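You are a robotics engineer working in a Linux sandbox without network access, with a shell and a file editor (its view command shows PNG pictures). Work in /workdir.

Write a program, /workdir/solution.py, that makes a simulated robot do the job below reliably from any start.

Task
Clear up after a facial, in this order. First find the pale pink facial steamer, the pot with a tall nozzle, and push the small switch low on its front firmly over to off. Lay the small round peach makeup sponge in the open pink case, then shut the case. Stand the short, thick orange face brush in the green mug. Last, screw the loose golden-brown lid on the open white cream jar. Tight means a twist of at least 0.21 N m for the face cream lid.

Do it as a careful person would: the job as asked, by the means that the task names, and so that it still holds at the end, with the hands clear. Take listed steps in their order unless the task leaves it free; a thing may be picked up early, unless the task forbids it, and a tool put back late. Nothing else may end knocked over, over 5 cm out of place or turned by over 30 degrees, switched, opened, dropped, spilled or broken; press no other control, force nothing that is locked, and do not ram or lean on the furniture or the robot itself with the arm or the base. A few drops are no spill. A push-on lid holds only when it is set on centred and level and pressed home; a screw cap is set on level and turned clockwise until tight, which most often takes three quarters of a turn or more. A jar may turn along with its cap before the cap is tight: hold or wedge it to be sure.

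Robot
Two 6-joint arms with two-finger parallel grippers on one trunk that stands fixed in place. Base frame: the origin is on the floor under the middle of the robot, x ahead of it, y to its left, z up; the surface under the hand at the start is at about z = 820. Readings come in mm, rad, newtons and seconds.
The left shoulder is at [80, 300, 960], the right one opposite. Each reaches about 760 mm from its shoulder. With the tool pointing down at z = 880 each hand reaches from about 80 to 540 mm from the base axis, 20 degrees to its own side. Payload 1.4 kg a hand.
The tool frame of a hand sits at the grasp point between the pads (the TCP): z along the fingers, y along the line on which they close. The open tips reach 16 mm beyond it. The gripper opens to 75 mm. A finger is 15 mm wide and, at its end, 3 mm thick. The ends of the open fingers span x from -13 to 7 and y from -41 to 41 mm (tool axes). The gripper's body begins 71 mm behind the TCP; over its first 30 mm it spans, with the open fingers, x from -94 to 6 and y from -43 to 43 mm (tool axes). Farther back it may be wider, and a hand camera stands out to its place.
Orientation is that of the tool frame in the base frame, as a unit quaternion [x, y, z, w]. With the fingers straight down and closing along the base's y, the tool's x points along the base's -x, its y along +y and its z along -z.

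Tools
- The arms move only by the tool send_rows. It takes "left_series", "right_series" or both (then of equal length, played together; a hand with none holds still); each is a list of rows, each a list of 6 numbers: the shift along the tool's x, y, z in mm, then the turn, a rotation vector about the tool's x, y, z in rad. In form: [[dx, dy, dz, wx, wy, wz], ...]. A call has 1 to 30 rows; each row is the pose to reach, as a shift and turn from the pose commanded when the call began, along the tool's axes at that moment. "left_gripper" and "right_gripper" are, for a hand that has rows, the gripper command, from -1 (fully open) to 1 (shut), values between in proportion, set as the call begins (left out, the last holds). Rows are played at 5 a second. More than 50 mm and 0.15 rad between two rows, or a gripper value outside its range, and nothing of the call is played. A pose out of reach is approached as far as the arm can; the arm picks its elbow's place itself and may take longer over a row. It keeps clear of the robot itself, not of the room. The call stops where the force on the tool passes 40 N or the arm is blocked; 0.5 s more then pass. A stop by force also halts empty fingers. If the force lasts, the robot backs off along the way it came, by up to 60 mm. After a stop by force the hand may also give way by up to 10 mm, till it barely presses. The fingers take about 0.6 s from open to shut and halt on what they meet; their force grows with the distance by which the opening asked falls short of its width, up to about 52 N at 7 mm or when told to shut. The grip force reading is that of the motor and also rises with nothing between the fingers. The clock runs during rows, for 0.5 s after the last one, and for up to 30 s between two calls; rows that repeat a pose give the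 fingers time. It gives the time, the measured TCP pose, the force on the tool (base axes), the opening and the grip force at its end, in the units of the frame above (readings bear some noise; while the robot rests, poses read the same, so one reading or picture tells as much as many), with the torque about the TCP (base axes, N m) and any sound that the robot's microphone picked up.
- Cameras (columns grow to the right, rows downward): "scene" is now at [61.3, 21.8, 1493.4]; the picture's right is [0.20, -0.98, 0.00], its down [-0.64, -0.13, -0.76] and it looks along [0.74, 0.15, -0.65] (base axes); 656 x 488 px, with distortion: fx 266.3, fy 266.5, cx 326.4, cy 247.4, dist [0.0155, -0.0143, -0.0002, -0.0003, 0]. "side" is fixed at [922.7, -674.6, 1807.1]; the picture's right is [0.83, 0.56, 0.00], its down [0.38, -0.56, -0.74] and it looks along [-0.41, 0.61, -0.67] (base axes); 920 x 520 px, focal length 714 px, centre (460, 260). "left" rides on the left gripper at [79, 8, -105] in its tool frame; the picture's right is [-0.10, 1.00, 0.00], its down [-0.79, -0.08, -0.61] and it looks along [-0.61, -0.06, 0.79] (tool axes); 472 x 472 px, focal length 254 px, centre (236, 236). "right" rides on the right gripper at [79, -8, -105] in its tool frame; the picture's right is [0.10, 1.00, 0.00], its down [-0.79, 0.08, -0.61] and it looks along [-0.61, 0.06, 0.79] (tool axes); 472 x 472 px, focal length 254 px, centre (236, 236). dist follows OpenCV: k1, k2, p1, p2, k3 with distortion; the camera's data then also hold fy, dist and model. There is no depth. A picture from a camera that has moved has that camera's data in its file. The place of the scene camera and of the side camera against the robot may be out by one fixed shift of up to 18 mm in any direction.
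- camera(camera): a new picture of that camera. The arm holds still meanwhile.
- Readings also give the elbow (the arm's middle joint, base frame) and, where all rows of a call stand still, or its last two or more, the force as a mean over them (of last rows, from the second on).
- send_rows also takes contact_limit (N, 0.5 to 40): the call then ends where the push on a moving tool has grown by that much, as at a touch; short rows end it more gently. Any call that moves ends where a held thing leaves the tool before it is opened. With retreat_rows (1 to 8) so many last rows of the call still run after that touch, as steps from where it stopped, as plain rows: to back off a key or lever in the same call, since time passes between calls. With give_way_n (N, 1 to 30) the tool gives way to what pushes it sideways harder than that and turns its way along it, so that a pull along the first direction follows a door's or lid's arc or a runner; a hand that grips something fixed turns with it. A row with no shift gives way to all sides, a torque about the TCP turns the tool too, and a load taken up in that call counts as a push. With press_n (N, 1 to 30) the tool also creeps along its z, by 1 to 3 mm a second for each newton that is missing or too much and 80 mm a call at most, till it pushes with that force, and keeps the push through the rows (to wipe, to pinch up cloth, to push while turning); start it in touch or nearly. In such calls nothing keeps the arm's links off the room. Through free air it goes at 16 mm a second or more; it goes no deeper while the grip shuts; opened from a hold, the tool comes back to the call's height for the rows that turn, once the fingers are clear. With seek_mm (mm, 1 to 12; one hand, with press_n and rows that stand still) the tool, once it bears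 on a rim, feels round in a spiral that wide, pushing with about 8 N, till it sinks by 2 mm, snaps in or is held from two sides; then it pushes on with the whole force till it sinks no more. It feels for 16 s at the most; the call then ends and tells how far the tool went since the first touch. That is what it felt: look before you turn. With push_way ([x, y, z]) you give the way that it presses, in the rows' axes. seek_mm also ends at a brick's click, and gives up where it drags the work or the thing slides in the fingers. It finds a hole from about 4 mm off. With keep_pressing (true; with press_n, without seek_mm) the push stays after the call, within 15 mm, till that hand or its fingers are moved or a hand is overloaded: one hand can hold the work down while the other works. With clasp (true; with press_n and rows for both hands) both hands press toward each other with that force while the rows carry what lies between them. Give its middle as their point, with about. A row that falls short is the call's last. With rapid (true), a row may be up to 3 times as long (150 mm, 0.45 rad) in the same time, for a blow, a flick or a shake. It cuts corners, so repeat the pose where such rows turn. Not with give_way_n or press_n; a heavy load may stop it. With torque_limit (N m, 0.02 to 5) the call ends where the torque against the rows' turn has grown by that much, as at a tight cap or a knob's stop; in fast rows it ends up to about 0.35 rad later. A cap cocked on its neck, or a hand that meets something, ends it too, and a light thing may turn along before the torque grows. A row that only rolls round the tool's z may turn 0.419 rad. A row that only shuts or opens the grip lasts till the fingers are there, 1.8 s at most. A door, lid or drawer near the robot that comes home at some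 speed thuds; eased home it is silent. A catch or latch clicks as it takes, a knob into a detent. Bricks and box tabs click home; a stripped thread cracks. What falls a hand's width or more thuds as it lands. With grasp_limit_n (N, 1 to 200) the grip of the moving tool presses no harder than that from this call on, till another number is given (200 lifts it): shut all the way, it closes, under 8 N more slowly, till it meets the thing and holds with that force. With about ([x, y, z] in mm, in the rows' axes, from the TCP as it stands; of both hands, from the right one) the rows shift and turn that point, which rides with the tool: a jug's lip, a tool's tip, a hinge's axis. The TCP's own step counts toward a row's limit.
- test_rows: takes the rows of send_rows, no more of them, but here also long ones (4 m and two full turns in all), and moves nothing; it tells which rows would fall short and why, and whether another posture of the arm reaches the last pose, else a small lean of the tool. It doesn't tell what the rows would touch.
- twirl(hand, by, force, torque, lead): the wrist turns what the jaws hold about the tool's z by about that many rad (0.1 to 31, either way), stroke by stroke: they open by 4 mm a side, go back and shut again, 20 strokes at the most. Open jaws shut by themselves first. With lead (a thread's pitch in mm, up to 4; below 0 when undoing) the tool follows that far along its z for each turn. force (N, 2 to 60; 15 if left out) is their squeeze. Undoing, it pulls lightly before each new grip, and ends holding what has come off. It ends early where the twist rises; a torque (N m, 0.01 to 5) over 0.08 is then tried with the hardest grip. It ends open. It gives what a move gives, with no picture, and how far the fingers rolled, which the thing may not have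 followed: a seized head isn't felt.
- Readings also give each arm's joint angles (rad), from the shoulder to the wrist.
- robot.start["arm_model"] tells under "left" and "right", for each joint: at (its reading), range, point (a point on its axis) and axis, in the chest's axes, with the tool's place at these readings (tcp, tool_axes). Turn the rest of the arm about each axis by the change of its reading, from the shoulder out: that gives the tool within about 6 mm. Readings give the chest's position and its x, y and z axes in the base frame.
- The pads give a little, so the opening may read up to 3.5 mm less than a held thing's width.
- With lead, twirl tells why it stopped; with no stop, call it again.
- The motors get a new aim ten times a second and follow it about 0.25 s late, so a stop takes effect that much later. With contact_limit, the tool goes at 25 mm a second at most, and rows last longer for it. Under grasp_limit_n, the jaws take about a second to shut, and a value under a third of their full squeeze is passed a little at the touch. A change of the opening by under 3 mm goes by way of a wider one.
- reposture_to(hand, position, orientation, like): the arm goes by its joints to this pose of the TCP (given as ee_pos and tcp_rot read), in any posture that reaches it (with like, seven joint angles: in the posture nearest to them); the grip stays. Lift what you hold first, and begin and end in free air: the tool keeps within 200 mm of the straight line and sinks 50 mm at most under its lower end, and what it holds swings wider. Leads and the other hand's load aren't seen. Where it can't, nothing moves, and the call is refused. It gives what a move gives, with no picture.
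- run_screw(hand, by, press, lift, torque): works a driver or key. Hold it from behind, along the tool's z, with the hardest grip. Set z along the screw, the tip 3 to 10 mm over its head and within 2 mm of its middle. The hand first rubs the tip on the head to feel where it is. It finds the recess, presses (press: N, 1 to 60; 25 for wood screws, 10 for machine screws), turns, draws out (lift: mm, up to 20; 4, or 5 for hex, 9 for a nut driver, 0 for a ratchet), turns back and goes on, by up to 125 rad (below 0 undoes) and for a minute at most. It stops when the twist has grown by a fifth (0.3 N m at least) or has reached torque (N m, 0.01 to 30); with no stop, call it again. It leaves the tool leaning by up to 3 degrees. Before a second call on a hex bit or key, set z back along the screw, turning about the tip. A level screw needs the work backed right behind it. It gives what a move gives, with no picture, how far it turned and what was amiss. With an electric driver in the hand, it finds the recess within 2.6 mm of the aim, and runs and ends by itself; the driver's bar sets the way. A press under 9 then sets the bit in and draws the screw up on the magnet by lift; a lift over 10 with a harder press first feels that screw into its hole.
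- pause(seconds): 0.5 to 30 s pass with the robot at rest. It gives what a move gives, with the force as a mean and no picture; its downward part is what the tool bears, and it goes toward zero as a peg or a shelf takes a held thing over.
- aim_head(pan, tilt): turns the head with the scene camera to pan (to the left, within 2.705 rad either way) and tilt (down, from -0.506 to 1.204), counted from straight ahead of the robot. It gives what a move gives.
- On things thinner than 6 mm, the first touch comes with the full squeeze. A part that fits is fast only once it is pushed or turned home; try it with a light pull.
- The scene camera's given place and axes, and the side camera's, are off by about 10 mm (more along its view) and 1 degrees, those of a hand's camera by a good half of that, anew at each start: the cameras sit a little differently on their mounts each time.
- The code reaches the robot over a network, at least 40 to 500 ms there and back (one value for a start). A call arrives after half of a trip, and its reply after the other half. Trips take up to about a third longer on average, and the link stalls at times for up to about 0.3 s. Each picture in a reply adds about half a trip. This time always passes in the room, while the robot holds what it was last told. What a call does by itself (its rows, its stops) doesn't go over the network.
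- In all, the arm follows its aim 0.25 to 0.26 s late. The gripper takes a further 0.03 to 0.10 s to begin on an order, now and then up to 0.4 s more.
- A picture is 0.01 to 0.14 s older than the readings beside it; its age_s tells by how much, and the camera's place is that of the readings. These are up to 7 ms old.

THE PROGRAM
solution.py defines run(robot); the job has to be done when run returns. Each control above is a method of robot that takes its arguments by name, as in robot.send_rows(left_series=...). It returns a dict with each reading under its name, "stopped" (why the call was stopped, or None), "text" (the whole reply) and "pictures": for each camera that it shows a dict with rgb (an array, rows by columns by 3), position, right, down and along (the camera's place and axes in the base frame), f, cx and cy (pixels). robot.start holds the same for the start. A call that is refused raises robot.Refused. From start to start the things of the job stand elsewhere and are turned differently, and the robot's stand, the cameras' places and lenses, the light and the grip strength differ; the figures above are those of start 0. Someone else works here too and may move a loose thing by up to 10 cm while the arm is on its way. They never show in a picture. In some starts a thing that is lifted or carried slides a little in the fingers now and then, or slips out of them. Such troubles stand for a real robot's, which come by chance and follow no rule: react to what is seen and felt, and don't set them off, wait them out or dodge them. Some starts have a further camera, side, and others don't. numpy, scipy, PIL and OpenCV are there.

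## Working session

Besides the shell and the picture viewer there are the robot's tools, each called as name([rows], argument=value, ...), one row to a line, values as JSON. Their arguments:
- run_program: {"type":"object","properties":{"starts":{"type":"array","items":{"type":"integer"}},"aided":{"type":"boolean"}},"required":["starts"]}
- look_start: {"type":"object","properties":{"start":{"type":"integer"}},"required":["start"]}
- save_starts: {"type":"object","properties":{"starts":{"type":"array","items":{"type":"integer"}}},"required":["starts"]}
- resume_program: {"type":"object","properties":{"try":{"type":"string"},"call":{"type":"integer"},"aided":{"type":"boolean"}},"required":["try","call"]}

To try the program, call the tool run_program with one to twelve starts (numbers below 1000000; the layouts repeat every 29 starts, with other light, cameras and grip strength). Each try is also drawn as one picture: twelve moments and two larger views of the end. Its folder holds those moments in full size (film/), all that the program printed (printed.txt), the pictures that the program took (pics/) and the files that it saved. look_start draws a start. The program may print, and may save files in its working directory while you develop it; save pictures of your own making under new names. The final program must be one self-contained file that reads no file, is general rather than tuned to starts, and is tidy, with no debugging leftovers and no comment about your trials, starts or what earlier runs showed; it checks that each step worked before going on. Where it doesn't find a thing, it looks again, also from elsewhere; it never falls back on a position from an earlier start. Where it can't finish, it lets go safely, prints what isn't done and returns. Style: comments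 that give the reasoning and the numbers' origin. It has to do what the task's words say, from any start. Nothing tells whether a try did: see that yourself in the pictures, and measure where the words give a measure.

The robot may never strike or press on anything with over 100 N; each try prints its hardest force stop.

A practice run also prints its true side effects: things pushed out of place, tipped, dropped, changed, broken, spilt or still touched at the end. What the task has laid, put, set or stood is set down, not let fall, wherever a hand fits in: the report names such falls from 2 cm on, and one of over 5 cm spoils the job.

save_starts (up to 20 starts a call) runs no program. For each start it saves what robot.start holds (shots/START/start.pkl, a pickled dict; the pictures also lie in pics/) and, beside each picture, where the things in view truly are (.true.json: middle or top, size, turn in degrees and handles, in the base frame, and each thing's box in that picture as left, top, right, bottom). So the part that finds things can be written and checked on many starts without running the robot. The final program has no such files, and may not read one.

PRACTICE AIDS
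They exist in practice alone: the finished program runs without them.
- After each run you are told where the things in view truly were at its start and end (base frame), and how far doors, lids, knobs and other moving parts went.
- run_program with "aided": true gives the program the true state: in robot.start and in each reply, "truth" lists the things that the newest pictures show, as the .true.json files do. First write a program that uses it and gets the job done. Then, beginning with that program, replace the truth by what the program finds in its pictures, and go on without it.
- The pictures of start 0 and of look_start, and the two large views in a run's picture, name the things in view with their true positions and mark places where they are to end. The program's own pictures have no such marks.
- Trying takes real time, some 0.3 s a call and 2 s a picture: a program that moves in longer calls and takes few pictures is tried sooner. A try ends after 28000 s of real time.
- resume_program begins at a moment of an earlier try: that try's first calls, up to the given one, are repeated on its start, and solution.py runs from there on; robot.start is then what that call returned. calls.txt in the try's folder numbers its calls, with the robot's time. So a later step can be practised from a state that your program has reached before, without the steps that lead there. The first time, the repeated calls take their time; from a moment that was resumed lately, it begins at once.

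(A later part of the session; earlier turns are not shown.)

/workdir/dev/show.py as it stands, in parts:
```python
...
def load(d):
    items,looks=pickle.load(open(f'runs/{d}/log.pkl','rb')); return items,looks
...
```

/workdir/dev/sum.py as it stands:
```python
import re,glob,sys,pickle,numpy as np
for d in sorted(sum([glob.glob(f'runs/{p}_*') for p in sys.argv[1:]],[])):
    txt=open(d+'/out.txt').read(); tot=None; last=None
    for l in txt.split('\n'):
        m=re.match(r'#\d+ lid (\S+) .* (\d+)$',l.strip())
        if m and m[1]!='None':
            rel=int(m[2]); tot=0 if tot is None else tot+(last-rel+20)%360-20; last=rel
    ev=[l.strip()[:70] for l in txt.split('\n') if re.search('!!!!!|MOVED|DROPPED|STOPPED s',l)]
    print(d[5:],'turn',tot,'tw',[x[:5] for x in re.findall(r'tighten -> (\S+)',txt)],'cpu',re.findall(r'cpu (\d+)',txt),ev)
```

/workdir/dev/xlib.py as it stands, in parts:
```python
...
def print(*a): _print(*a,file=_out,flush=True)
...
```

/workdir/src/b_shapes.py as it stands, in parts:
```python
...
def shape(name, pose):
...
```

run_program(starts=[200,201,202,203,204,205,206,207,208,209,210,211], aided=true)

```text
start 200: the program ran to its end; ended at 281 s after 164 calls; force stops 0; side effects: none; picture: runs/026_start200/film.png
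truly, at the start (base frame, mm): steamer switch middle [676.0, 165.0, 836.0], turned to 9.0 degrees (shut -9.0, open 9.0); makeup sponge middle [560.0, 30.0, 834.0]; travel soap case top [402.0, -30.0, 823.0], turned -164.0 degrees; travel soap case lid middle [413.0, -69.0, 892.0], turned to 100.0 degrees (shut 0.0, open 140.0); silicone face brush middle [460.0, 318.0, 879.0], turned -44.0 degrees; face cream jar middle [371.0, 230.0, 843.0], turned 37.0 degrees; electric toothbrush middle [369.0, -380.0, 840.0], turned -90.0 degrees; mouthwash bottle middle [400.0, -450.0, 904.0], turned -90.0 degrees; electric toothbrush middle [379.0, -495.0, 840.0], turned -90.0 degrees; tooth mug middle [388.0, 510.0, 869.0], turned 159.0 degrees; face cream lid middle [420.0, 90.0, 826.0], turned -90.0 degrees; nail polish cap middle [600.0, -200.0, 858.0], turned -90.0 degrees; nail polish bottle middle [600.0, -200.0, 837.0], turned -90.0 degrees; folded glasses middle [600.0, 420.0, 841.0], turned -85.0 degrees; wax pot middle [640.0, -372.0, 864.0], turned -110.0 degrees; left bench drawer middle [510.0, 396.0, 669.0], slid to 0.0 (shut 0.0, open 400.0)
truly, at the end (base frame, mm): steamer switch middle [678.0, 165.0, 836.0], turned to -9.0 degrees (shut -9.0, open 9.0); makeup sponge middle [395.0, -3.0, 838.0]; travel soap case top [397.0, -2.0, 823.0], turned -166.0 degrees; travel soap case lid middle [397.0, -1.0, 859.0], turned to -0.0 degrees (shut 0.0, open 140.0); silicone face brush middle [402.0, 505.0, 883.0], turned -34.0 degrees; mint mug top [403.0, 504.0, 824.0], turned 159.0 degrees; face cream jar middle [377.0, 230.0, 843.0], turned 8.0 degrees; face cream lid middle [377.0, 230.0, 864.0], turned 141.0 degrees; travel soap case middle [397.0, -2.0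, 838.0], turned -166.0 degrees; tooth mug middle [388.0, 510.0, 869.0], turned 159.0 degrees; folded glasses middle [600.0, 420.0, 841.0], turned -85.0 degrees; left bench drawer middle [510.0, 396.0, 669.0], slid to 0.0 (shut 0.0, open 400.0); mouthwash cap middle [400.0, -450.0, 982.0], turned -90.0 degrees; mouthwash bottle middle [400.0, -450.0, 904.0], turned -90.0 degrees; comb middle [715.0, 310.0, 822.0], turned -82.0 degrees; toothbrush middle [400.0, -651.0, 827.0], turned -90.0 degrees
truly, parts that move: steamer switch turns from -9 (shut) to 9 (open) degrees: 9 at the start, -9 to 9 on the way, -9 at the end; travel soap case lid turns from 0 (shut) to 140 (open) degrees: 100 at the start, 0 to 100 on the way, -0 at the end; left bench drawer slides from 0 (shut) to 400 (open) mm: 0 at the start, 0 to 0 on the way, 0 at the end; middle bench drawer slides from 0 (shut) to 400 (open) mm: 0 at the start, 0 to 0 on the way, 0 at the end; steamer nozzle turns from 0 (shut) to 45 (open) degrees: -0 at the start, -0 to -0 on the way, -0 at the end; UV start key slides from 0 (shut) to 3 (open) mm: -0 at the start, -0 to -0 on the way, -0 at the end
All done.

start 201: the program ran to its end; ended at 326 s after 172 calls; force stops 0; side effects: none; picture: runs/026_start201/film.png
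truly, at the start (base frame, mm): steamer switch middle [726.0, 215.0, 836.0], turned to 9.0 degrees (shut -9.0, open 9.0); makeup sponge middle [610.0, 80.0, 834.0]; travel soap case top [514.0, 30.0, 823.0], turned 7.0 degrees; travel soap case lid middle [509.0, 70.0, 892.0], turned to 100.0 degrees (shut 0.0, open 140.0); silicone face brush middle [498.0, 463.0, 879.0], turned -21.0 degrees; face cream jar middle [351.0, 251.0, 843.0], turned 11.0 degrees; electric toothbrush middle [419.0, -330.0, 840.0], turned -90.0 degrees; mouthwash bottle middle [450.0, -400.0, 904.0], turned -90.0 degrees; mouthwash cap middle [450.0, -400.0, 982.0], turned -90.0 degrees; electric toothbrush middle [429.0, -445.0, 840.0], turned -90.0 degrees; face cream lid middle [470.0, 140.0, 826.0], turned -90.0 degrees; hand soap bottle middle [520.0, -500.0, 886.0], turned -90.0 degrees; tooth mug middle [471.0, 560.0, 869.0], turned -159.0 degrees; nail polish cap middle [650.0, -150.0, 858.0], turned -90.0 degrees; nail polish bottle middle [650.0, -150.0, 837.0], turned -90.0 degrees; travel soap case middle [514.0, 30.0, 838.0], turned 7.0 degrees
truly, at the end (base frame, mm): steamer switch middle [726.0, 215.0, 836.0], turned to -9.0 degrees (shut -9.0, open 9.0); makeup sponge middle [518.0, 25.0, 838.0]; travel soap case top [515.0, 26.0, 823.0], turned 7.0 degrees; travel soap case lid middle [515.0, 26.0, 859.0], turned to -0.0 degrees (shut 0.0, open 140.0); silicone face brush middle [485.0, 568.0, 883.0], turned -80.0 degrees; face cream jar middle [356.0, 249.0, 843.0], turned -4.0 degrees; face cream lid middle [356.0, 249.0, 864.0], turned 81.0 degrees; travel soap case middle [515.0, 26.0, 838.0], turned 7.0 degrees; tooth mug middle [471.0, 560.0, 869.0], turned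 -159.0 degrees; folded glasses middle [650.0, 470.0, 841.0], turned -85.0 degrees; left bench drawer middle [560.0, 446.0, 669.0], slid to 0.0 (shut 0.0, open 400.0); mouthwash cap middle [450.0, -400.0, 982.0], turned -90.0 degrees; mouthwash bottle middle [450.0, -400.0, 904.0], turned -90.0 degrees; toothbrush middle [450.0, -601.0, 827.0], turned -90.0 degrees; comb middle [765.0, 360.0, 822.0], turned -82.0 degrees; hand soap pump middle [509.0, -500.0, 975.0], slid to -0.0 (shut 0.0, open 12.0)
truly, parts that move: steamer switch turns from -9 (shut) to 9 (open) degrees: 9 at the start, -9 to 9 on the way, -9 at the end; travel soap case lid turns from 0 (shut) to 140 (open) degrees: 100 at the start, -0 to 100 on the way, -0 at the end; hand soap pump slides from 0 (shut) to 12 (open) mm: -0 at the start, -0 to -0 on the way, -0 at the end; left bench drawer slides from 0 (shut) to 400 (open) mm: 0 at the start, 0 to 0 on the way, 0 at the end; steamer nozzle turns from 0 (shut) to 45 (open) degrees: -0 at the start, -0 to -0 on the way, -0 at the end; middle bench drawer slides from 0 (shut) to 400 (open) mm: 0 at the start, 0 to 0 on the way, 0 at the end; UV start key slides from 0 (shut) to 3 (open) mm: -0 at the start, -0 to -0 on the way, -0 at the end; ultrasonic start key slides from 0 (shut) to 3 (open) mm: -0 at the start, -0 to -0 on the way, -0 at the end
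All done.

start 202: the program ran to its end; ended at 365 s after 199 calls; force stops 0; side effects: none; picture: runs/026_start202/film.png
truly, at the start (base frame, mm): steamer switch middle [776.0, 165.0, 836.0], turned to 9.0 degrees (shut -9.0, open 9.0); makeup sponge middle [660.0, 30.0, 834.0]; travel soap case top [610.0, -125.0, 823.0], turned 28.0 degrees; travel soap case lid middle [591.0, -89.0, 892.0], turned to 100.0 degrees (shut 0.0, open 140.0); silicone face brush middle [447.0, 343.0, 879.0], turned 53.0 degrees; mint mug top [548.0, 503.0, 824.0], turned 99.0 degrees; face cream jar middle [525.0, 229.0, 843.0], turned 145.0 degrees; electric toothbrush middle [469.0, -380.0, 840.0], turned -90.0 degrees; mouthwash bottle middle [500.0, -450.0, 904.0], turned -90.0 degrees; electric toothbrush middle [479.0, -495.0, 840.0], turned -90.0 degrees; travel soap case middle [610.0, -125.0, 838.0], turned 28.0 degrees; hand soap bottle middle [570.0, -550.0, 886.0], turned -90.0 degrees; face cream lid middle [520.0, 90.0, 826.0], turned -90.0 degrees; tooth mug middle [546.0, 518.0, 869.0], turned 99.0 degrees; nail polish cap middle [700.0, -200.0, 858.0], turned -90.0 degrees; nail polish bottle middle [700.0, -200.0, 837.0], turned -90.0 degrees
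truly, at the end (base frame, mm): steamer switch middle [776.0, 165.0, 836.0], turned to -9.0 degrees (shut -9.0, open 9.0); makeup sponge middle [626.0, -142.0, 838.0]; travel soap case top [623.0, -145.0, 823.0], turned 32.0 degrees; travel soap case lid middle [623.0, -145.0, 859.0], turned to -0.0 degrees (shut 0.0, open 140.0); silicone face brush middle [549.0, 504.0, 883.0], turned 54.0 degrees; mint mug top [548.0, 503.0, 824.0], turned 99.0 degrees; face cream jar middle [524.0, 226.0, 843.0], turned 121.0 degrees; face cream lid middle [524.0, 226.0, 864.0], turned 80.0 degrees; folded glasses middle [700.0, 420.0, 841.0], turned -85.0 degrees; tooth mug middle [546.0, 518.0, 869.0], turned 99.0 degrees; left bench drawer middle [610.0, 396.0, 669.0], slid to 0.0 (shut 0.0, open 400.0); comb middle [815.0, 310.0, 822.0], turned -82.0 degrees; jade bangle middle [805.0, 440.0, 825.0], turned -90.0 degrees; facial steamer middle [864.0, 160.0, 927.0], turned -90.0 degrees; UV start key middle [892.0, 305.0, 865.0], slid to -0.0 (shut 0.0, open 3.0); travel soap case middle [623.0, -145.0, 838.0], turned 32.0 degrees
truly, parts that move: steamer switch turns from -9 (shut) to 9 (open) degrees: 9 at the start, -9 to 9 on the way, -9 at the end; travel soap case lid turns from 0 (shut) to 140 (open) degrees: 100 at the start, -0 to 100 on the way, -0 at the end; middle bench drawer slides from 0 (shut) to 400 (open) mm: 0 at the start, 0 to 0 on the way, 0 at the end; left bench drawer slides from 0 (shut) to 400 (open) mm: 0 at the start, 0 to 0 on the way, 0 at the end; UV start key slides from 0 (shut) to 3 (open) mm: -0 at the start, -0 to -0 on the way, -0 at the end; steamer nozzle turns from 0 (shut) to 45 (open) degrees: -0 at the start, -0 to -0 on the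 way, -0 at the end; hand soap pump slides from 0 (shut) to 12 (open) mm: -0 at the start, -0 to -0 on the way, -0 at the end; ultrasonic start key slides from 0 (shut) to 3 (open) mm: -0 at the start, -0 to -0 on the way, -0 at the end
All done.

start 203: the program ran to its end; ended at 334 s after 191 calls; force stops 0; side effects: none; picture: runs/026_start203/film.png
truly, at the start (base frame, mm): steamer switch middle [726.0, 165.0, 836.0], turned to 9.0 degrees (shut -9.0, open 9.0); makeup sponge middle [610.0, 30.0, 834.0]; travel soap case top [507.0, -102.0, 823.0], turned -140.0 degrees; travel soap case lid middle [533.0, -133.0, 892.0], turned to 100.0 degrees (shut 0.0, open 140.0); silicone face brush middle [509.0, 258.0, 879.0], turned -180.0 degrees; mint mug top [508.0, 537.0, 824.0], turned 56.0 degrees; face cream jar middle [417.0, 175.0, 843.0], turned 44.0 degrees; electric toothbrush middle [419.0, -380.0, 840.0], turned -90.0 degrees; mouthwash bottle middle [450.0, -450.0, 904.0], turned -90.0 degrees; mouthwash cap middle [450.0, -450.0, 982.0], turned -90.0 degrees; electric toothbrush middle [429.0, -495.0, 840.0], turned -90.0 degrees; face cream lid middle [470.0, 90.0, 826.0], turned -90.0 degrees; travel soap case middle [507.0, -102.0, 838.0], turned -140.0 degrees; tooth mug middle [517.0, 550.0, 869.0], turned 56.0 degrees; folded glasses middle [650.0, 420.0, 841.0], turned -85.0 degrees; nail polish cap middle [650.0, -200.0, 858.0], turned -90.0 degrees
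truly, at the end (base frame, mm): steamer switch middle [726.0, 165.0, 836.0], turned to -9.0 degrees (shut -9.0, open 9.0); makeup sponge middle [507.0, -104.0, 838.0]; travel soap case top [506.0, -101.0, 823.0], turned -140.0 degrees; travel soap case lid middle [506.0, -100.0, 859.0], turned to 0.0 degrees (shut 0.0, open 140.0); silicone face brush middle [508.0, 538.0, 883.0], turned -129.0 degrees; mint mug top [508.0, 537.0, 824.0], turned 56.0 degrees; face cream jar middle [403.0, 174.0, 843.0], turned -21.0 degrees; face cream lid middle [403.0, 174.0, 864.0], turned 36.0 degrees; travel soap case middle [506.0, -101.0, 838.0], turned -140.0 degrees; folded glasses middle [650.0, 420.0, 841.0], turned -85.0 degrees; left bench drawer middle [560.0, 396.0, 669.0], slid to 0.0 (shut 0.0, open 400.0); tooth mug middle [517.0, 550.0, 869.0], turned 56.0 degrees; mouthwash cap middle [450.0, -450.0, 982.0], turned -90.0 degrees; comb middle [765.0, 310.0, 822.0], turned -82.0 degrees; mouthwash bottle middle [450.0, -450.0, 904.0], turned -90.0 degrees; toothbrush middle [450.0, -651.0, 827.0], turned -90.0 degrees
truly, parts that move: steamer switch turns from -9 (shut) to 9 (open) degrees: 9 at the start, -9 to 9 on the way, -9 at the end; travel soap case lid turns from 0 (shut) to 140 (open) degrees: 100 at the start, 0 to 100 on the way, 0 at the end; hand soap pump slides from 0 (shut) to 12 (open) mm: -0 at the start, -0 to -0 on the way, -0 at the end; left bench drawer slides from 0 (shut) to 400 (open) mm: 0 at the start, 0 to 0 on the way, 0 at the end; ultrasonic start key slides from 0 (shut) to 3 (open) mm: -0 at the start, -0 to -0 on the way, -0 at the end; middle bench drawer slides from 0 (shut) to 400 (open) mm: 0 at the start, 0 to 0 on the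 way, 0 at the end; steamer nozzle turns from 0 (shut) to 45 (open) degrees: -0 at the start, -0 to -0 on the way, -0 at the end; UV start key slides from 0 (shut) to 3 (open) mm: -0 at the start, -0 to -0 on the way, -0 at the end
All done.

start 204: the program ran to its end; ended at 403 s after 206 calls; force stops 0; side effects: none; picture: runs/026_start204/film.png
truly, at the start (base frame, mm): steamer switch middle [776.0, 115.0, 836.0], turned to 9.0 degrees (shut -9.0, open 9.0); makeup sponge middle [660.0, -20.0, 834.0]; travel soap case top [669.0, -133.0, 823.0], turned 63.0 degrees; travel soap case lid middle [633.0, -114.0, 892.0], turned to 100.0 degrees (shut 0.0, open 140.0); silicone face brush middle [629.0, 193.0, 879.0], turned -152.0 degrees; face cream jar middle [473.0, 139.0, 843.0], turned -84.0 degrees; tooth mug middle [451.0, 370.0, 869.0], turned -99.0 degrees; electric toothbrush middle [469.0, -430.0, 840.0], turned -90.0 degrees; mouthwash bottle middle [500.0, -500.0, 904.0], turned -90.0 degrees; mouthwash cap middle [500.0, -500.0, 982.0], turned -90.0 degrees; electric toothbrush middle [479.0, -545.0, 840.0], turned -90.0 degrees; nail polish cap middle [700.0, -250.0, 858.0], turned -90.0 degrees; nail polish bottle middle [700.0, -250.0, 837.0], turned -90.0 degrees; middle bench drawer middle [610.0, -201.0, 669.0], slid to 0.0 (shut 0.0, open 400.0); travel soap case middle [669.0, -133.0, 838.0], turned 63.0 degrees; face cream lid middle [520.0, 40.0, 826.0], turned -90.0 degrees
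truly, at the end (base frame, mm): steamer switch middle [776.0, 115.0, 836.0], turned to -9.0 degrees (shut -9.0, open 9.0); makeup sponge middle [673.0, -132.0, 838.0]; travel soap case top [672.0, -134.0, 823.0], turned 62.0 degrees; travel soap case lid middle [672.0, -134.0, 859.0], turned to -0.0 degrees (shut 0.0, open 140.0); silicone face brush middle [450.0, 385.0, 883.0], turned -142.0 degrees; face cream jar middle [411.0, 179.0, 843.0], turned -140.0 degrees; face cream lid middle [411.0, 179.0, 864.0], turned 46.0 degrees; tooth mug middle [451.0, 370.0, 869.0], turned -99.0 degrees; folded glasses middle [700.0, 370.0, 841.0], turned -85.0 degrees; left bench drawer middle [610.0, 346.0, 669.0], slid to 0.0 (shut 0.0, open 400.0); mouthwash cap middle [500.0, -500.0, 982.0], turned -90.0 degrees; travel soap case middle [672.0, -134.0, 838.0], turned 62.0 degrees; comb middle [815.0, 260.0, 822.0], turned -82.0 degrees; mouthwash bottle middle [500.0, -500.0, 904.0], turned -90.0 degrees
truly, parts that move: steamer switch turns from -9 (shut) to 9 (open) degrees: 9 at the start, -9 to 9 on the way, -9 at the end; travel soap case lid turns from 0 (shut) to 140 (open) degrees: 100 at the start, -0 to 100 on the way, -0 at the end; middle bench drawer slides from 0 (shut) to 400 (open) mm: 0 at the start, 0 to 0 on the way, 0 at the end; hand soap pump slides from 0 (shut) to 12 (open) mm: -0 at the start, -0 to -0 on the way, -0 at the end; left bench drawer slides from 0 (shut) to 400 (open) mm: 0 at the start, 0 to 0 on the way, 0 at the end; UV start key slides from 0 (shut) to 3 (open) mm: -0 at the start, -0 to -0 on the way, -0 at the end; steamer nozzle turns from 0 (shut) to 45 (open) degrees: -0 at the start, -0 to -0 on the way, -0 at the end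; toothbrush key slides from 0 (shut) to 3 (open) mm: 0.3 at the start, 0.3 to 0.3 on the way, 0.3 at the end
All done.

start 205: the program ran to its end; ended at 363 s after 196 calls; force stops 0; side effects: cab jar1 was pushed out of place; picture: runs/026_start205/film.png
truly, at the start (base frame, mm): steamer switch middle [726.0, 165.0, 836.0], turned to 9.0 degrees (shut -9.0, open 9.0); makeup sponge middle [610.0, 30.0, 834.0]; travel soap case top [480.0, -116.0, 823.0], turned 171.0 degrees; travel soap case lid middle [474.0, -156.0, 892.0], turned to 100.0 degrees (shut 0.0, open 140.0); silicone face brush middle [602.0, 211.0, 879.0], turned 157.0 degrees; mint mug top [406.0, 471.0, 824.0], turned -166.0 degrees; face cream jar middle [449.0, 242.0, 843.0], turned 109.0 degrees; electric toothbrush middle [419.0, -380.0, 840.0], turned -90.0 degrees; mouthwash bottle middle [450.0, -450.0, 904.0], turned -90.0 degrees; tooth mug middle [391.0, 467.0, 869.0], turned -166.0 degrees; mouthwash cap middle [450.0, -450.0, 982.0], turned -90.0 degrees; travel soap case middle [480.0, -116.0, 838.0], turned 171.0 degrees; electric toothbrush middle [429.0, -495.0, 840.0], turned -90.0 degrees; face cream lid middle [470.0, 90.0, 826.0], turned -90.0 degrees; nail polish cap middle [650.0, -200.0, 858.0], turned -90.0 degrees; folded glasses middle [650.0, 420.0, 841.0], turned -85.0 degrees
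truly, at the end (base frame, mm): steamer switch middle [726.0, 165.0, 836.0], turned to -9.0 degrees (shut -9.0, open 9.0); makeup sponge middle [483.0, -115.0, 838.0]; travel soap case top [482.0, -113.0, 823.0], turned 172.0 degrees; travel soap case lid middle [482.0, -113.0, 859.0], turned to -0.0 degrees (shut 0.0, open 140.0); silicone face brush middle [405.0, 468.0, 883.0], turned -153.0 degrees; mint mug top [406.0, 471.0, 824.0], turned -166.0 degrees; face cream jar middle [429.0, 239.0, 843.0], turned 51.0 degrees; face cream lid middle [429.0, 239.0, 864.0], turned 51.0 degrees; tooth mug middle [391.0, 467.0, 869.0], turned -166.0 degrees; folded glasses middle [650.0, 420.0, 841.0], turned -85.0 degrees; left bench drawer middle [560.0, 396.0, 669.0], slid to 0.0 (shut 0.0, open 400.0); comb middle [765.0, 310.0, 822.0], turned -82.0 degrees; mouthwash cap middle [450.0, -450.0, 982.0], turned -90.0 degrees; travel soap case middle [482.0, -113.0, 838.0], turned 172.0 degrees; mouthwash bottle middle [450.0, -450.0, 904.0], turned -90.0 degrees; jade bangle middle [755.0, 440.0, 825.0], turned -90.0 degrees
truly, parts that move: steamer switch turns from -9 (shut) to 9 (open) degrees: 9 at the start, -9 to 9 on the way, -9 at the end; travel soap case lid turns from 0 (shut) to 140 (open) degrees: 100 at the start, -0 to 100 on the way, -0 at the end; left bench drawer slides from 0 (shut) to 400 (open) mm: 0 at the start, 0 to 0 on the way, 0 at the end; UV start key slides from 0 (shut) to 3 (open) mm: -0 at the start, -0 to -0 on the way, -0 at the end; steamer nozzle turns from 0 (shut) to 45 (open) degrees: -0 at the start, -0 to -0 on the way, -0 at the end; middle bench drawer slides from 0 (shut) to 400 (open) mm: 0 at the start, 0 to 0 on the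 way, 0 at the end; hand soap pump slides from 0 (shut) to 12 (open) mm: -0 at the start, -0 to -0 on the way, -0 at the end
All done.

start 206: the program ran to its end; ended at 403 s after 216 calls; force stops 0; side effects: none; picture: runs/026_start206/film.png
truly, at the start (base frame, mm): steamer switch middle [676.0, 115.0, 836.0], turned to 9.0 degrees (shut -9.0, open 9.0); makeup sponge middle [560.0, -20.0, 834.0]; travel soap case top [452.0, -202.0, 823.0], turned -156.0 degrees; travel soap case lid middle [469.0, -239.0, 892.0], turned to 100.0 degrees (shut 0.0, open 140.0); silicone face brush middle [389.0, 261.0, 879.0], turned -34.0 degrees; mint mug top [485.0, 519.0, 824.0], turned -159.0 degrees; face cream jar middle [452.0, 174.0, 843.0], turned 166.0 degrees; folded glasses middle [600.0, 370.0, 841.0], turned -85.0 degrees; travel soap case middle [452.0, -202.0, 838.0], turned -156.0 degrees; electric toothbrush middle [369.0, -430.0, 840.0], turned -90.0 degrees; tooth mug middle [470.0, 513.0, 869.0], turned -159.0 degrees; mouthwash bottle middle [400.0, -500.0, 904.0], turned -90.0 degrees; left bench drawer middle [510.0, 346.0, 669.0], slid to 0.0 (shut 0.0, open 400.0); comb middle [715.0, 260.0, 822.0], turned -82.0 degrees; jade bangle middle [705.0, 390.0, 825.0], turned -90.0 degrees; face cream lid middle [420.0, 40.0, 826.0], turned -90.0 degrees
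truly, at the end (base frame, mm): steamer switch middle [676.0, 115.0, 836.0], turned to -9.0 degrees (shut -9.0, open 9.0); makeup sponge middle [457.0, -211.0, 838.0]; travel soap case top [456.0, -208.0, 823.0], turned -155.0 degrees; travel soap case lid middle [456.0, -208.0, 859.0], turned to -0.0 degrees (shut 0.0, open 140.0); silicone face brush middle [483.0, 519.0, 883.0], turned 16.0 degrees; mint mug top [485.0, 519.0, 824.0], turned -159.0 degrees; face cream jar middle [449.0, 173.0, 843.0], turned 74.0 degrees; face cream lid middle [449.0, 173.0, 864.0], turned 17.0 degrees; folded glasses middle [600.0, 370.0, 841.0], turned -85.0 degrees; comb middle [715.0, 260.0, 822.0], turned -82.0 degrees; left bench drawer middle [510.0, 346.0, 669.0], slid to 0.0 (shut 0.0, open 400.0); tooth mug middle [470.0, 513.0, 869.0], turned -159.0 degrees; facial steamer middle [765.0, 110.0, 927.0], turned -90.0 degrees; jade bangle middle [705.0, 390.0, 825.0], turned -90.0 degrees; mouthwash bottle middle [400.0, -500.0, 904.0], turned -90.0 degrees; UV start key middle [792.0, 255.0, 865.0], slid to -0.0 (shut 0.0, open 3.0)
truly, parts that move: steamer switch turns from -9 (shut) to 9 (open) degrees: 9 at the start, -9 to 9 on the way, -9 at the end; travel soap case lid turns from 0 (shut) to 140 (open) degrees: 100 at the start, -0 to 100.5 on the way, -0 at the end; left bench drawer slides from 0 (shut) to 400 (open) mm: 0 at the start, 0 to 0 on the way, 0 at the end; middle bench drawer slides from 0 (shut) to 400 (open) mm: 0 at the start, 0 to 0 on the way, 0 at the end; ultrasonic start key slides from 0 (shut) to 3 (open) mm: -0 at the start, -0 to -0 on the way, -0 at the end; hand soap pump slides from 0 (shut) to 12 (open) mm: -0 at the start, -0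 to -0 on the way, -0 at the end; UV start key slides from 0 (shut) to 3 (open) mm: -0 at the start, -0 to -0 on the way, -0 at the end; steamer nozzle turns from 0 (shut) to 45 (open) degrees: -0 at the start, -0 to -0 on the way, -0 at the end
All done.

start 207: the program ran to its end; ended at 375 s after 189 calls; force stops 0; side effects: none; picture: runs/026_start207/film.png
truly, at the start (base frame, mm): steamer switch middle [676.0, 165.0, 836.0], turned to 9.0 degrees (shut -9.0, open 9.0); makeup sponge middle [560.0, 30.0, 834.0]; travel soap case top [423.0, -95.0, 823.0], turned -151.0 degrees; travel soap case lid middle [443.0, -131.0, 892.0], turned to 100.0 degrees (shut 0.0, open 140.0); silicone face brush middle [536.0, 180.0, 879.0], turned 2.0 degrees; mint mug top [402.0, 423.0, 824.0], turned -31.0 degrees; face cream jar middle [465.0, 173.0, 843.0], turned -83.0 degrees; electric toothbrush middle [369.0, -380.0, 840.0], turned -90.0 degrees; tooth mug middle [415.0, 415.0, 869.0], turned -31.0 degrees; mouthwash bottle middle [400.0, -450.0, 904.0], turned -90.0 degrees; electric toothbrush middle [379.0, -495.0, 840.0], turned -90.0 degrees; travel soap case middle [423.0, -95.0, 838.0], turned -151.0 degrees; face cream lid middle [420.0, 90.0, 826.0], turned -90.0 degrees; nail polish cap middle [600.0, -200.0, 858.0], turned -90.0 degrees; folded glasses middle [600.0, 420.0, 841.0], turned -85.0 degrees; nail polish bottle middle [600.0, -200.0, 837.0], turned -90.0 degrees
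truly, at the end (base frame, mm): steamer switch middle [676.0, 165.0, 836.0], turned to -9.0 degrees (shut -9.0, open 9.0); makeup sponge middle [422.0, -93.0, 838.0]; travel soap case top [420.0, -90.0, 823.0], turned -152.0 degrees; travel soap case lid middle [420.0, -90.0, 859.0], turned to -0.0 degrees (shut 0.0, open 140.0); silicone face brush middle [400.0, 425.0, 883.0], turned 39.0 degrees; face cream jar middle [464.0, 174.0, 843.0], turned -127.0 degrees; face cream lid middle [464.0, 174.0, 864.0], turned 105.0 degrees; tooth mug middle [415.0, 415.0, 869.0], turned -31.0 degrees; travel soap case middle [420.0, -90.0, 838.0], turned -152.0 degrees; folded glasses middle [600.0, 420.0, 841.0], turned -85.0 degrees; comb middle [715.0, 310.0, 822.0], turned -82.0 degrees; facial steamer middle [764.0, 160.0, 927.0], turned -90.0 degrees; left bench drawer middle [510.0, 396.0, 669.0], slid to 0.0 (shut 0.0, open 400.0); mouthwash bottle middle [400.0, -450.0, 904.0], turned -90.0 degrees; gel nail tip middle [690.0, -107.0, 849.0], turned -90.0 degrees; steamer nozzle middle [806.0, 160.0, 1056.0], turned to -0.0 degrees (shut 0.0, open 45.0)
truly, parts that move: steamer switch turns from -9 (shut) to 9 (open) degrees: 9 at the start, -9 to 9 on the way, -9 at the end; travel soap case lid turns from 0 (shut) to 140 (open) degrees: 100 at the start, -0 to 100 on the way, -0 at the end; hand soap pump slides from 0 (shut) to 12 (open) mm: -0 at the start, -0 to -0 on the way, -0 at the end; left bench drawer slides from 0 (shut) to 400 (open) mm: 0 at the start, 0 to 0 on the way, 0 at the end; steamer nozzle turns from 0 (shut) to 45 (open) degrees: -0 at the start, -0 to -0 on the way, -0 at the end; UV start key slides from 0 (shut) to 3 (open) mm: -0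 at the start, -0 to -0 on the way, -0 at the end; middle bench drawer slides from 0 (shut) to 400 (open) mm: 0 at the start, 0 to 0 on the way, 0 at the end
All done.

start 208: the program ran to its end; ended at 342 s after 179 calls; force stops 0; side effects: none; picture: runs/026_start208/film.png
truly, at the start (base frame, mm): steamer switch middle [726.0, 215.0, 836.0], turned to 9.0 degrees (shut -9.0, open 9.0); makeup sponge middle [610.0, 80.0, 834.0]; travel soap case top [485.0, 55.0, 823.0], turned -171.0 degrees; travel soap case lid middle [491.0, 15.0, 892.0], turned to 100.0 degrees (shut 0.0, open 140.0); silicone face brush middle [507.0, 212.0, 879.0], turned 76.0 degrees; face cream jar middle [413.0, 370.0, 843.0], turned 164.0 degrees; electric toothbrush middle [419.0, -330.0, 840.0], turned -90.0 degrees; mouthwash bottle middle [450.0, -400.0, 904.0], turned -90.0 degrees; mouthwash cap middle [450.0, -400.0, 982.0], turned -90.0 degrees; electric toothbrush middle [429.0, -445.0, 840.0], turned -90.0 degrees; face cream lid middle [470.0, 140.0, 826.0], turned -90.0 degrees; hand soap bottle middle [520.0, -500.0, 886.0], turned -90.0 degrees; hand soap pump middle [509.0, -500.0, 975.0], slid to -0.0 (shut 0.0, open 12.0); travel soap case middle [485.0, 55.0, 838.0], turned -171.0 degrees; nail polish cap middle [650.0, -150.0, 858.0], turned -90.0 degrees; nail polish bottle middle [650.0, -150.0, 837.0], turned -90.0 degrees
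truly, at the end (base frame, mm): steamer switch middle [726.0, 215.0, 836.0], turned to -9.0 degrees (shut -9.0, open 9.0); makeup sponge middle [484.0, 53.0, 838.0]; travel soap case top [485.0, 56.0, 823.0], turned -172.0 degrees; travel soap case lid middle [485.0, 57.0, 859.0], turned to -0.0 degrees (shut 0.0, open 140.0); silicone face brush middle [509.0, 605.0, 883.0], turned 126.0 degrees; mint mug top [506.0, 602.0, 824.0], turned 159.0 degrees; face cream jar middle [415.0, 363.0, 843.0], turned 111.0 degrees; face cream lid middle [415.0, 363.0, 864.0], turned 126.0 degrees; tooth mug middle [491.0, 608.0, 869.0], turned 159.0 degrees; folded glasses middle [650.0, 470.0, 841.0], turned -85.0 degrees; left bench drawer middle [560.0, 446.0, 669.0], slid to 0.0 (shut 0.0, open 400.0); travel soap case middle [485.0, 56.0, 838.0], turned -172.0 degrees; comb middle [765.0, 360.0, 822.0], turned -82.0 degrees; jade bangle middle [755.0, 490.0, 825.0], turned -90.0 degrees; water jug middle [682.0, 636.0, 895.0], turned -120.0 degrees; mouthwash cap middle [450.0, -400.0, 982.0], turned -90.0 degrees
truly, parts that move: steamer switch turns from -9 (shut) to 9 (open) degrees: 9 at the start, -9 to 9 on the way, -9 at the end; travel soap case lid turns from 0 (shut) to 140 (open) degrees: 100 at the start, -0 to 100 on the way, -0 at the end; hand soap pump slides from 0 (shut) to 12 (open) mm: -0 at the start, -0 to -0 on the way, -0 at the end; left bench drawer slides from 0 (shut) to 400 (open) mm: 0 at the start, 0 to 0 on the way, 0 at the end; steamer nozzle turns from 0 (shut) to 45 (open) degrees: -0 at the start, -0 to -0 on the way, -0 at the end; UV start key slides from 0 (shut) to 3 (open) mm: -0 at the start, -0 to -0 on the way, -0 at the end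; middle bench drawer slides from 0 (shut) to 400 (open) mm: 0 at the start, 0 to 0 on the way, 0 at the end; ultrasonic start key slides from 0 (shut) to 3 (open) mm: -0 at the start, -0 to -0 on the way, -0 at the end
All done.

start 209: the program ran to its end; ended at 377 s after 205 calls; force stops 0; side effects: none; picture: runs/026_start209/film.png
truly, at the start (base frame, mm): steamer switch middle [726.0, 215.0, 836.0], turned to 9.0 degrees (shut -9.0, open 9.0); makeup sponge middle [610.0, 80.0, 834.0]; travel soap case top [421.0, -46.0, 823.0], turned -163.0 degrees; travel soap case lid middle [433.0, -85.0, 892.0], turned to 100.0 degrees (shut 0.0, open 140.0); silicone face brush middle [514.0, 367.0, 879.0], turned -118.0 degrees; mint mug top [375.0, 511.0, 824.0], turned 108.0 degrees; face cream jar middle [560.0, 178.0, 843.0], turned 179.0 degrees; electric toothbrush middle [419.0, -330.0, 840.0], turned -90.0 degrees; mouthwash bottle middle [450.0, -400.0, 904.0], turned -90.0 degrees; mouthwash cap middle [450.0, -400.0, 982.0], turned -90.0 degrees; electric toothbrush middle [429.0, -445.0, 840.0], turned -90.0 degrees; face cream lid middle [470.0, 140.0, 826.0], turned -90.0 degrees; tooth mug middle [370.0, 526.0, 869.0], turned 108.0 degrees; hand soap bottle middle [520.0, -500.0, 886.0], turned -90.0 degrees; hand soap pump middle [509.0, -500.0, 975.0], slid to -0.0 (shut 0.0, open 12.0); travel soap case middle [421.0, -46.0, 838.0], turned -163.0 degrees
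truly, at the end (base frame, mm): steamer switch middle [726.0, 215.0, 836.0], turned to -9.0 degrees (shut -9.0, open 9.0); makeup sponge middle [419.0, -42.0, 838.0]; travel soap case top [419.0, -39.0, 823.0], turned -164.0 degrees; travel soap case lid middle [419.0, -39.0, 859.0], turned to -0.0 degrees (shut 0.0, open 140.0); silicone face brush middle [376.0, 512.0, 883.0], turned -87.0 degrees; mint mug top [375.0, 511.0, 824.0], turned 108.0 degrees; face cream jar middle [557.0, 183.0, 843.0], turned 123.0 degrees; face cream lid middle [557.0, 183.0, 864.0], turned 62.0 degrees; travel soap case middle [419.0, -39.0, 838.0], turned -164.0 degrees; facial steamer middle [814.0, 210.0, 927.0], turned -90.0 degrees; comb middle [765.0, 360.0, 822.0], turned -82.0 degrees; folded glasses middle [650.0, 470.0, 841.0], turned -85.0 degrees; gel nail tip middle [740.0, -57.0, 849.0], turned -90.0 degrees; gel nail tip middle [740.0, -76.0, 849.0], turned -90.0 degrees; steamer nozzle middle [856.0, 210.0, 1056.0], turned to -0.0 degrees (shut 0.0, open 45.0); UV start key middle [842.0, 355.0, 865.0], slid to -0.0 (shut 0.0, open 3.0)
truly, parts that move: steamer switch turns from -9 (shut) to 9 (open) degrees: 9 at the start, -9 to 9 on the way, -9 at the end; travel soap case lid turns from 0 (shut) to 140 (open) degrees: 100 at the start, -0 to 100 on the way, -0 at the end; hand soap pump slides from 0 (shut) to 12 (open) mm: -0 at the start, -0 to -0 on the way, -0 at the end; left bench drawer slides from 0 (shut) to 400 (open) mm: 0 at the start, 0 to 0 on the way, 0 at the end; UV start key slides from 0 (shut) to 3 (open) mm: -0 at the start, -0 to -0 on the way, -0 at the end; steamer nozzle turns from 0 (shut) to 45 (open) degrees: -0 at the start, -0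 to -0 on the way, -0 at the end; middle bench drawer slides from 0 (shut) to 400 (open) mm: 0 at the start, 0 to 0 on the way, 0 at the end
All done.

start 210: the program ran to its end; ended at 361 s after 199 calls; force stops 0; side effects: none; picture: runs/026_start210/film.png
truly, at the start (base frame, mm): steamer switch middle [726.0, 165.0, 836.0], turned to 9.0 degrees (shut -9.0, open 9.0); makeup sponge middle [610.0, 30.0, 834.0]; travel soap case top [474.0, -99.0, 823.0], turned -147.0 degrees; travel soap case lid middle [496.0, -133.0, 892.0], turned to 100.0 degrees (shut 0.0, open 140.0); silicone face brush middle [455.0, 345.0, 879.0], turned -66.0 degrees; mint mug top [444.0, 474.0, 824.0], turned -172.0 degrees; face cream jar middle [493.0, 219.0, 843.0], turned -172.0 degrees; electric toothbrush middle [419.0, -380.0, 840.0], turned -90.0 degrees; mouthwash bottle middle [450.0, -450.0, 904.0], turned -90.0 degrees; mouthwash cap middle [450.0, -450.0, 982.0], turned -90.0 degrees; travel soap case middle [474.0, -99.0, 838.0], turned -147.0 degrees; tooth mug middle [428.0, 472.0, 869.0], turned -172.0 degrees; electric toothbrush middle [429.0, -495.0, 840.0], turned -90.0 degrees; face cream lid middle [470.0, 90.0, 826.0], turned -90.0 degrees; nail polish cap middle [650.0, -200.0, 858.0], turned -90.0 degrees; nail polish bottle middle [650.0, -200.0, 837.0], turned -90.0 degrees
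truly, at the end (base frame, mm): steamer switch middle [728.0, 166.0, 836.0], turned to -9.0 degrees (shut -9.0, open 9.0); makeup sponge middle [472.0, -97.0, 838.0]; travel soap case top [473.0, -97.0, 823.0], turned -147.0 degrees; travel soap case lid middle [473.0, -97.0, 859.0], turned to -0.0 degrees (shut 0.0, open 140.0); silicone face brush middle [446.0, 476.0, 883.0], turned -55.0 degrees; face cream jar middle [492.0, 219.0, 843.0], turned 165.0 degrees; face cream lid middle [492.0, 219.0, 864.0], turned 91.0 degrees; tooth mug middle [428.0, 472.0, 869.0], turned -172.0 degrees; folded glasses middle [650.0, 420.0, 841.0], turned -85.0 degrees; comb middle [765.0, 310.0, 822.0], turned -82.0 degrees; left bench drawer middle [560.0, 396.0, 669.0], slid to 0.0 (shut 0.0, open 400.0); travel soap case middle [473.0, -97.0, 838.0], turned -147.0 degrees; facial steamer middle [816.0, 160.0, 927.0], turned -90.0 degrees; jade bangle middle [755.0, 440.0, 825.0], turned -90.0 degrees; UV start key middle [842.0, 305.0, 865.0], slid to -0.0 (shut 0.0, open 3.0); mouthwash cap middle [450.0, -450.0, 982.0], turned -90.0 degrees
truly, parts that move: steamer switch turns from -9 (shut) to 9 (open) degrees: 9 at the start, -9 to 9 on the way, -9 at the end; travel soap case lid turns from 0 (shut) to 140 (open) degrees: 100 at the start, -0 to 100 on the way, -0 at the end; hand soap pump slides from 0 (shut) to 12 (open) mm: -0 at the start, -0 to -0 on the way, -0 at the end; left bench drawer slides from 0 (shut) to 400 (open) mm: 0 at the start, 0 to 0 on the way, 0 at the end; middle bench drawer slides from 0 (shut) to 400 (open) mm: 0 at the start, 0 to 0 on the way, 0 at the end; steamer nozzle turns from 0 (shut) to 45 (open) degrees: -0 at the start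, -0 to -0 on the way, -0 at the end; UV start key slides from 0 (shut) to 3 (open) mm: -0 at the start, -0 to -0 on the way, -0 at the end
All done.

start 211: the program ran to its end; ended at 338 s after 178 calls; force stops 0; side effects: none; picture: runs/026_start211/film.png
truly, at the start (base frame, mm): steamer switch middle [776.0, 215.0, 836.0], turned to 9.0 degrees (shut -9.0, open 9.0); makeup sponge middle [660.0, 80.0, 834.0]; travel soap case top [430.0, -5.0, 823.0], turned -155.0 degrees; travel soap case lid middle [447.0, -42.0, 892.0], turned to 100.0 degrees (shut 0.0, open 140.0); silicone face brush middle [552.0, 237.0, 879.0], turned -144.0 degrees; mint mug top [573.0, 490.0, 824.0], turned -165.0 degrees; face cream jar middle [440.0, 338.0, 843.0], turned 1.0 degrees; mouthwash bottle middle [500.0, -400.0, 904.0], turned -90.0 degrees; electric toothbrush middle [469.0, -330.0, 840.0], turned -90.0 degrees; mouthwash cap middle [500.0, -400.0, 982.0], turned -90.0 degrees; electric toothbrush middle [479.0, -445.0, 840.0], turned -90.0 degrees; face cream lid middle [520.0, 140.0, 826.0], turned -90.0 degrees; tooth mug middle [558.0, 486.0, 869.0], turned -165.0 degrees; hand soap bottle middle [570.0, -500.0, 886.0], turned -90.0 degrees; hand soap pump middle [559.0, -500.0, 975.0], slid to -0.0 (shut 0.0, open 12.0); travel soap case middle [430.0, -5.0, 838.0], turned -155.0 degrees
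truly, at the end (base frame, mm): steamer switch middle [776.0, 215.0, 836.0], turned to -9.0 degrees (shut -9.0, open 9.0); makeup sponge middle [428.0, 0.0, 838.0]; travel soap case top [427.0, 1.0, 823.0], turned -156.0 degrees; travel soap case lid middle [427.0, 1.0, 859.0], turned to -0.0 degrees (shut 0.0, open 140.0); silicone face brush middle [572.0, 490.0, 883.0], turned -107.0 degrees; face cream jar middle [442.0, 339.0, 843.0], turned -19.0 degrees; face cream lid middle [442.0, 339.0, 864.0], turned 101.0 degrees; tooth mug middle [558.0, 486.0, 869.0], turned -165.0 degrees; folded glasses middle [700.0, 470.0, 841.0], turned -85.0 degrees; left bench drawer middle [610.0, 446.0, 669.0], slid to 0.0 (shut 0.0, open 400.0); travel soap case middle [427.0, 1.0, 838.0], turned -156.0 degrees; comb middle [815.0, 360.0, 822.0], turned -82.0 degrees; jade bangle middle [805.0, 490.0, 825.0], turned -90.0 degrees; water jug middle [732.0, 636.0, 895.0], turned -120.0 degrees
truly, parts that move: steamer switch turns from -9 (shut) to 9 (open) degrees: 9 at the start, -9 to 9 on the way, -9 at the end; travel soap case lid turns from 0 (shut) to 140 (open) degrees: 100 at the start, -0 to 100 on the way, -0 at the end; hand soap pump slides from 0 (shut) to 12 (open) mm: -0 at the start, -0 to -0 on the way, -0 at the end; left bench drawer slides from 0 (shut) to 400 (open) mm: 0 at the start, 0 to 0 on the way, 0 at the end; ultrasonic start key slides from 0 (shut) to 3 (open) mm: -0 at the start, -0 to -0 on the way, -0 at the end; middle bench drawer slides from 0 (shut) to 400 (open) mm: 0 at the start, 0 to 0 on the way, 0 at the end; steamer nozzle turns from 0 (shut) to 45 (open) degrees: -0 at the start, -0 to -0 on the way, -0 at the end; UV steriliser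 lid turns from 0 (shut) to 100 (open) degrees: -0 at the start, -0 to -0 on the way, -0 at the end
All done.
```

```bash
cd /workdir && python3 dev/sum.py 026; grep -n "travel\|=====" runs/026_start205/out.txt | cut -c1-150; ls runs/026_start205 runs/026_start205/film; grep -l "cab" shots/*/pics/*.true.json | head; python3 - <<'P'
import json,glob,collections
names=collections.Counter()
for f in glob.glob('shots/*/pics/*.true.json')+glob.glob('shots/*/*.true.json'):
    d=json.load(open(f))
    L=d if isinstance(d,list) else d.get('things',d)
    for t in L: names[t['name']]+=1
print(sorted(names))
P
```

```text
026_start200 turn 180 tw ['0.325'] cpu ['14'] ["DROPPED ['jar']"]
026_start201 turn 180 tw ['0.3'] cpu ['18'] []
026_start202 turn 181 tw ['0.315'] cpu ['21'] ["DROPPED ['mug']", "MOVED ['jar']", "MOVED ['jar']"]
026_start203 turn 179 tw ['0.339'] cpu ['16'] ["DROPPED ['jar']"]
026_start204 turn 180 tw ['0.300'] cpu ['31'] ["MOVED ['jar']"]
026_start205 turn 180 tw ['0.3'] cpu ['18'] []
026_start206 turn 181 tw ['0.305'] cpu ['20'] []
026_start207 turn 177 tw ['0.275'] cpu ['19'] []
026_start208 turn 180 tw ['0.31'] cpu ['14'] []
026_start209 turn 180 tw ['0.305'] cpu ['17'] ["DROPPED ['jar']"]
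026_start210 turn 176 tw ['0.305'] cpu ['17'] []
026_start211 turn 174 tw ['0.334'] cpu ['15'] []
1:===== prepare #0
2:#3 travel left [ 360.   299.9 1030. ] q [ 0. 84. 73. -0. -0. -0.] lean 12
3:#5 travel right [ 360.  -300.1 1030. ] q [-0. 84. 73. -0.  0.  0.] lean 12
5:#8 travel left [ 359.3  450.  1017.3] q [ 27.  85.  77. -12.  -0.  -0.] lean 20
7:#11 travel left [523.9 232.6 967.1] q [ -8.  64.  64. -30.  -0.  -0.] lean 30
9:#13 travel left [413.9 252.6 987.4] q [-8. 71. 66. -5. -0. -0.] lean 10
11:#15 travel left [418.  -49.1 967.2] q [-44.  56.  52. -26.  -0.  -0.] lean 30
13:===== switch_off #17
14:#17 travel left [ 562.6  204.  1011.5] q [ -8.  64.  59. -35.  -2.  28.] lean 40
16:#19 travel left [684.3 175.6 888.6] q [-17.  32.  38. -44.   8. -80.] lean 39
28:===== stow_sponge #41
29:#41 travel left [583.4  65.7 891.6] q [-20.  46.  59. -53. -21. -22.] lean 45
35:#56 travel left [ 478.4 -103.4  891.9] q [-38.  33.  31. -27. -32. -44.] lean 42
43:#68 travel left [446.8 -76.5 927.9] q [-47.  47.  46. -29.   1. -28.] lean 30
46:===== shut_case #70
47:#70 travel right [ 413.7 -138.4 1017.3] q [ 21.  74.  64. -10.   1. -27.] lean 20
48:#70 travel left [ 360.   299.9 1030. ] q [ 0. 84. 73. -0. -0. -0.] lean 12
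50:#75 travel right [ 456.4 -184.1  957. ] q [  4.  70.  77. -30.  27. -15.] lean 34
56:#82 travel right [ 455.  -124.1  948.4] q [24. 52. 46. -4.  0.  0.] lean 10
58:===== stand_brush #84
59:#84 travel left [567.6 213.  972.4] q [-10.  58.  55. -32.  -0.  -0.] lean 35
60:#84 travel right [ 360.  -300.1 1030. ] q [-0. 84. 73. -0.  0.  0.] lean 12
66:#96 travel left [ 399.1  467.  1034.7] q [ 24.  88.  80. -26.   9.  13.] lean 35
74:#106 travel left [375.1 455.8 994. ] q [ 26.  82.  78. -17.  -0.  -0.] lean 20
77:===== screw_lid #108
78:#108 travel left [452.6  93.9 897.5] q [-28.  49.  53. -14.  -0.  -2.] lean 10
85:#119 travel left [469.2 235.6 939.3] q [ -9.  57.  57. -10.  -0.  -1.] lean 10
100:#138 travel left [438.5 242.9 920.5] q [ -9.  64.  72. -18.  -0.  -1.] lean 10
110:#151 travel left [414.9 238.4 919.4] q [-10.  69.  79. -20.  -0.  -0.] lean 10
126:#176 travel left [413.  239.8 919.6] q [-10.  70.  80. -20.  -0.  -0.] lean 10
runs/026_start205:
calls.txt
film
film.png
log.pkl
out.txt
pics
printed.txt
solution.py

runs/026_start205/film:
00_0s.png
01_19s.png
02_39s.png
03_62s.png
04_88s.png
05_106s.png
06_135s.png
07_163s.png
08_207s.png
09_248s.png
10_311s.png
11_363s.png
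['comb', 'electric toothbrush', 'face cream jar', 'face cream lid', 'folded glasses', 'hand soap bottle', 'hand soap pump', 'jade bangle', 'left bench drawer', 'makeup sponge', 'middle bench drawer', 'mint mug', 'mouthwash bottle', 'mouthwash cap', 'nail polish bottle', 'nail polish cap', 'silicone face brush', 'steamer switch', 'tooth mug', 'toothbrush', 'travel soap case', 'travel soap case lid', 'water jug', 'wax pot']
```

View /workdir/runs/026_start205/film.png

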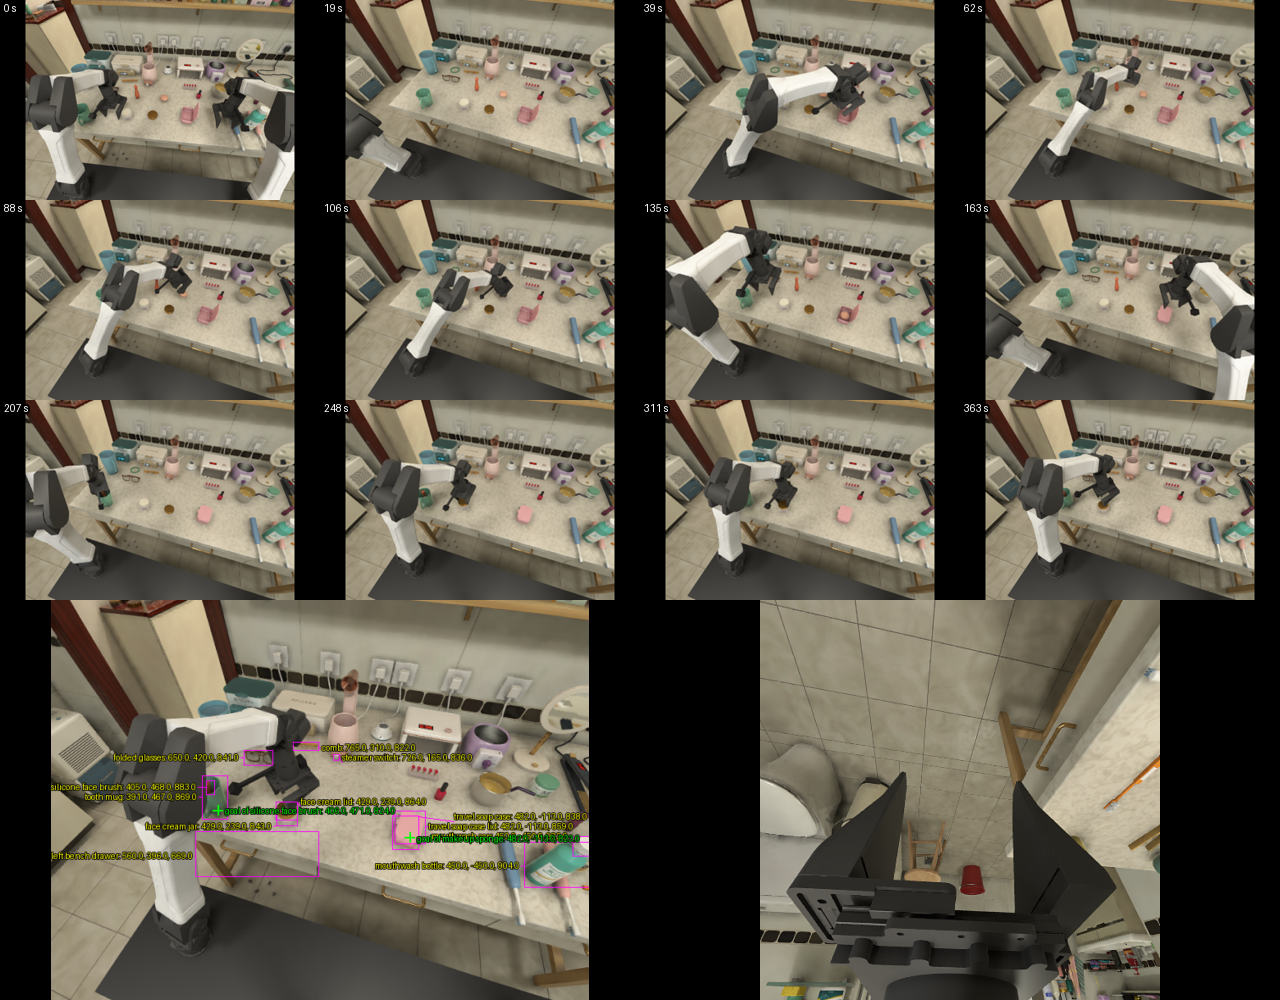

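```bash
cd /workdir && ls runs/026_start205/pics | head -5; ls runs/026_start205/pics | grep -c side; grep -rl "cab " runs/*/printed.txt runs/*/calls.txt 2>/dev/null | head; python3 - <<'P'
import cv2,numpy as np,pickle
d='runs/026_start205/film/'
a,b=cv2.imread(d+'01_19s.png'),cv2.imread(d+'11_363s.png')
c=cv2.imread(d+'00_0s.png')
items,_=pickle.load(open('runs/026_start205/log.pkl','rb'))
print(items[0][2]['pictures'].keys())
ims=[c,a,b]
if 'side' in items[0][2]['pictures']: ims.append(cv2.resize(items[0][2]['pictures']['side']['rgb'][...,::-1],a.shape[1::-1]))
else: ims.append(cv2.absdiff(a,b)*3)
cv2.imwrite('v/a.png',np.vstack([np.hstack(ims[:2]),np.hstack(ims[2:])]))
P
```

```text
000_left.json
000_left.png
000_right.json
000_right.png
000_scene.json
2
dict_keys(['scene', 'right', 'left', 'side'])
```

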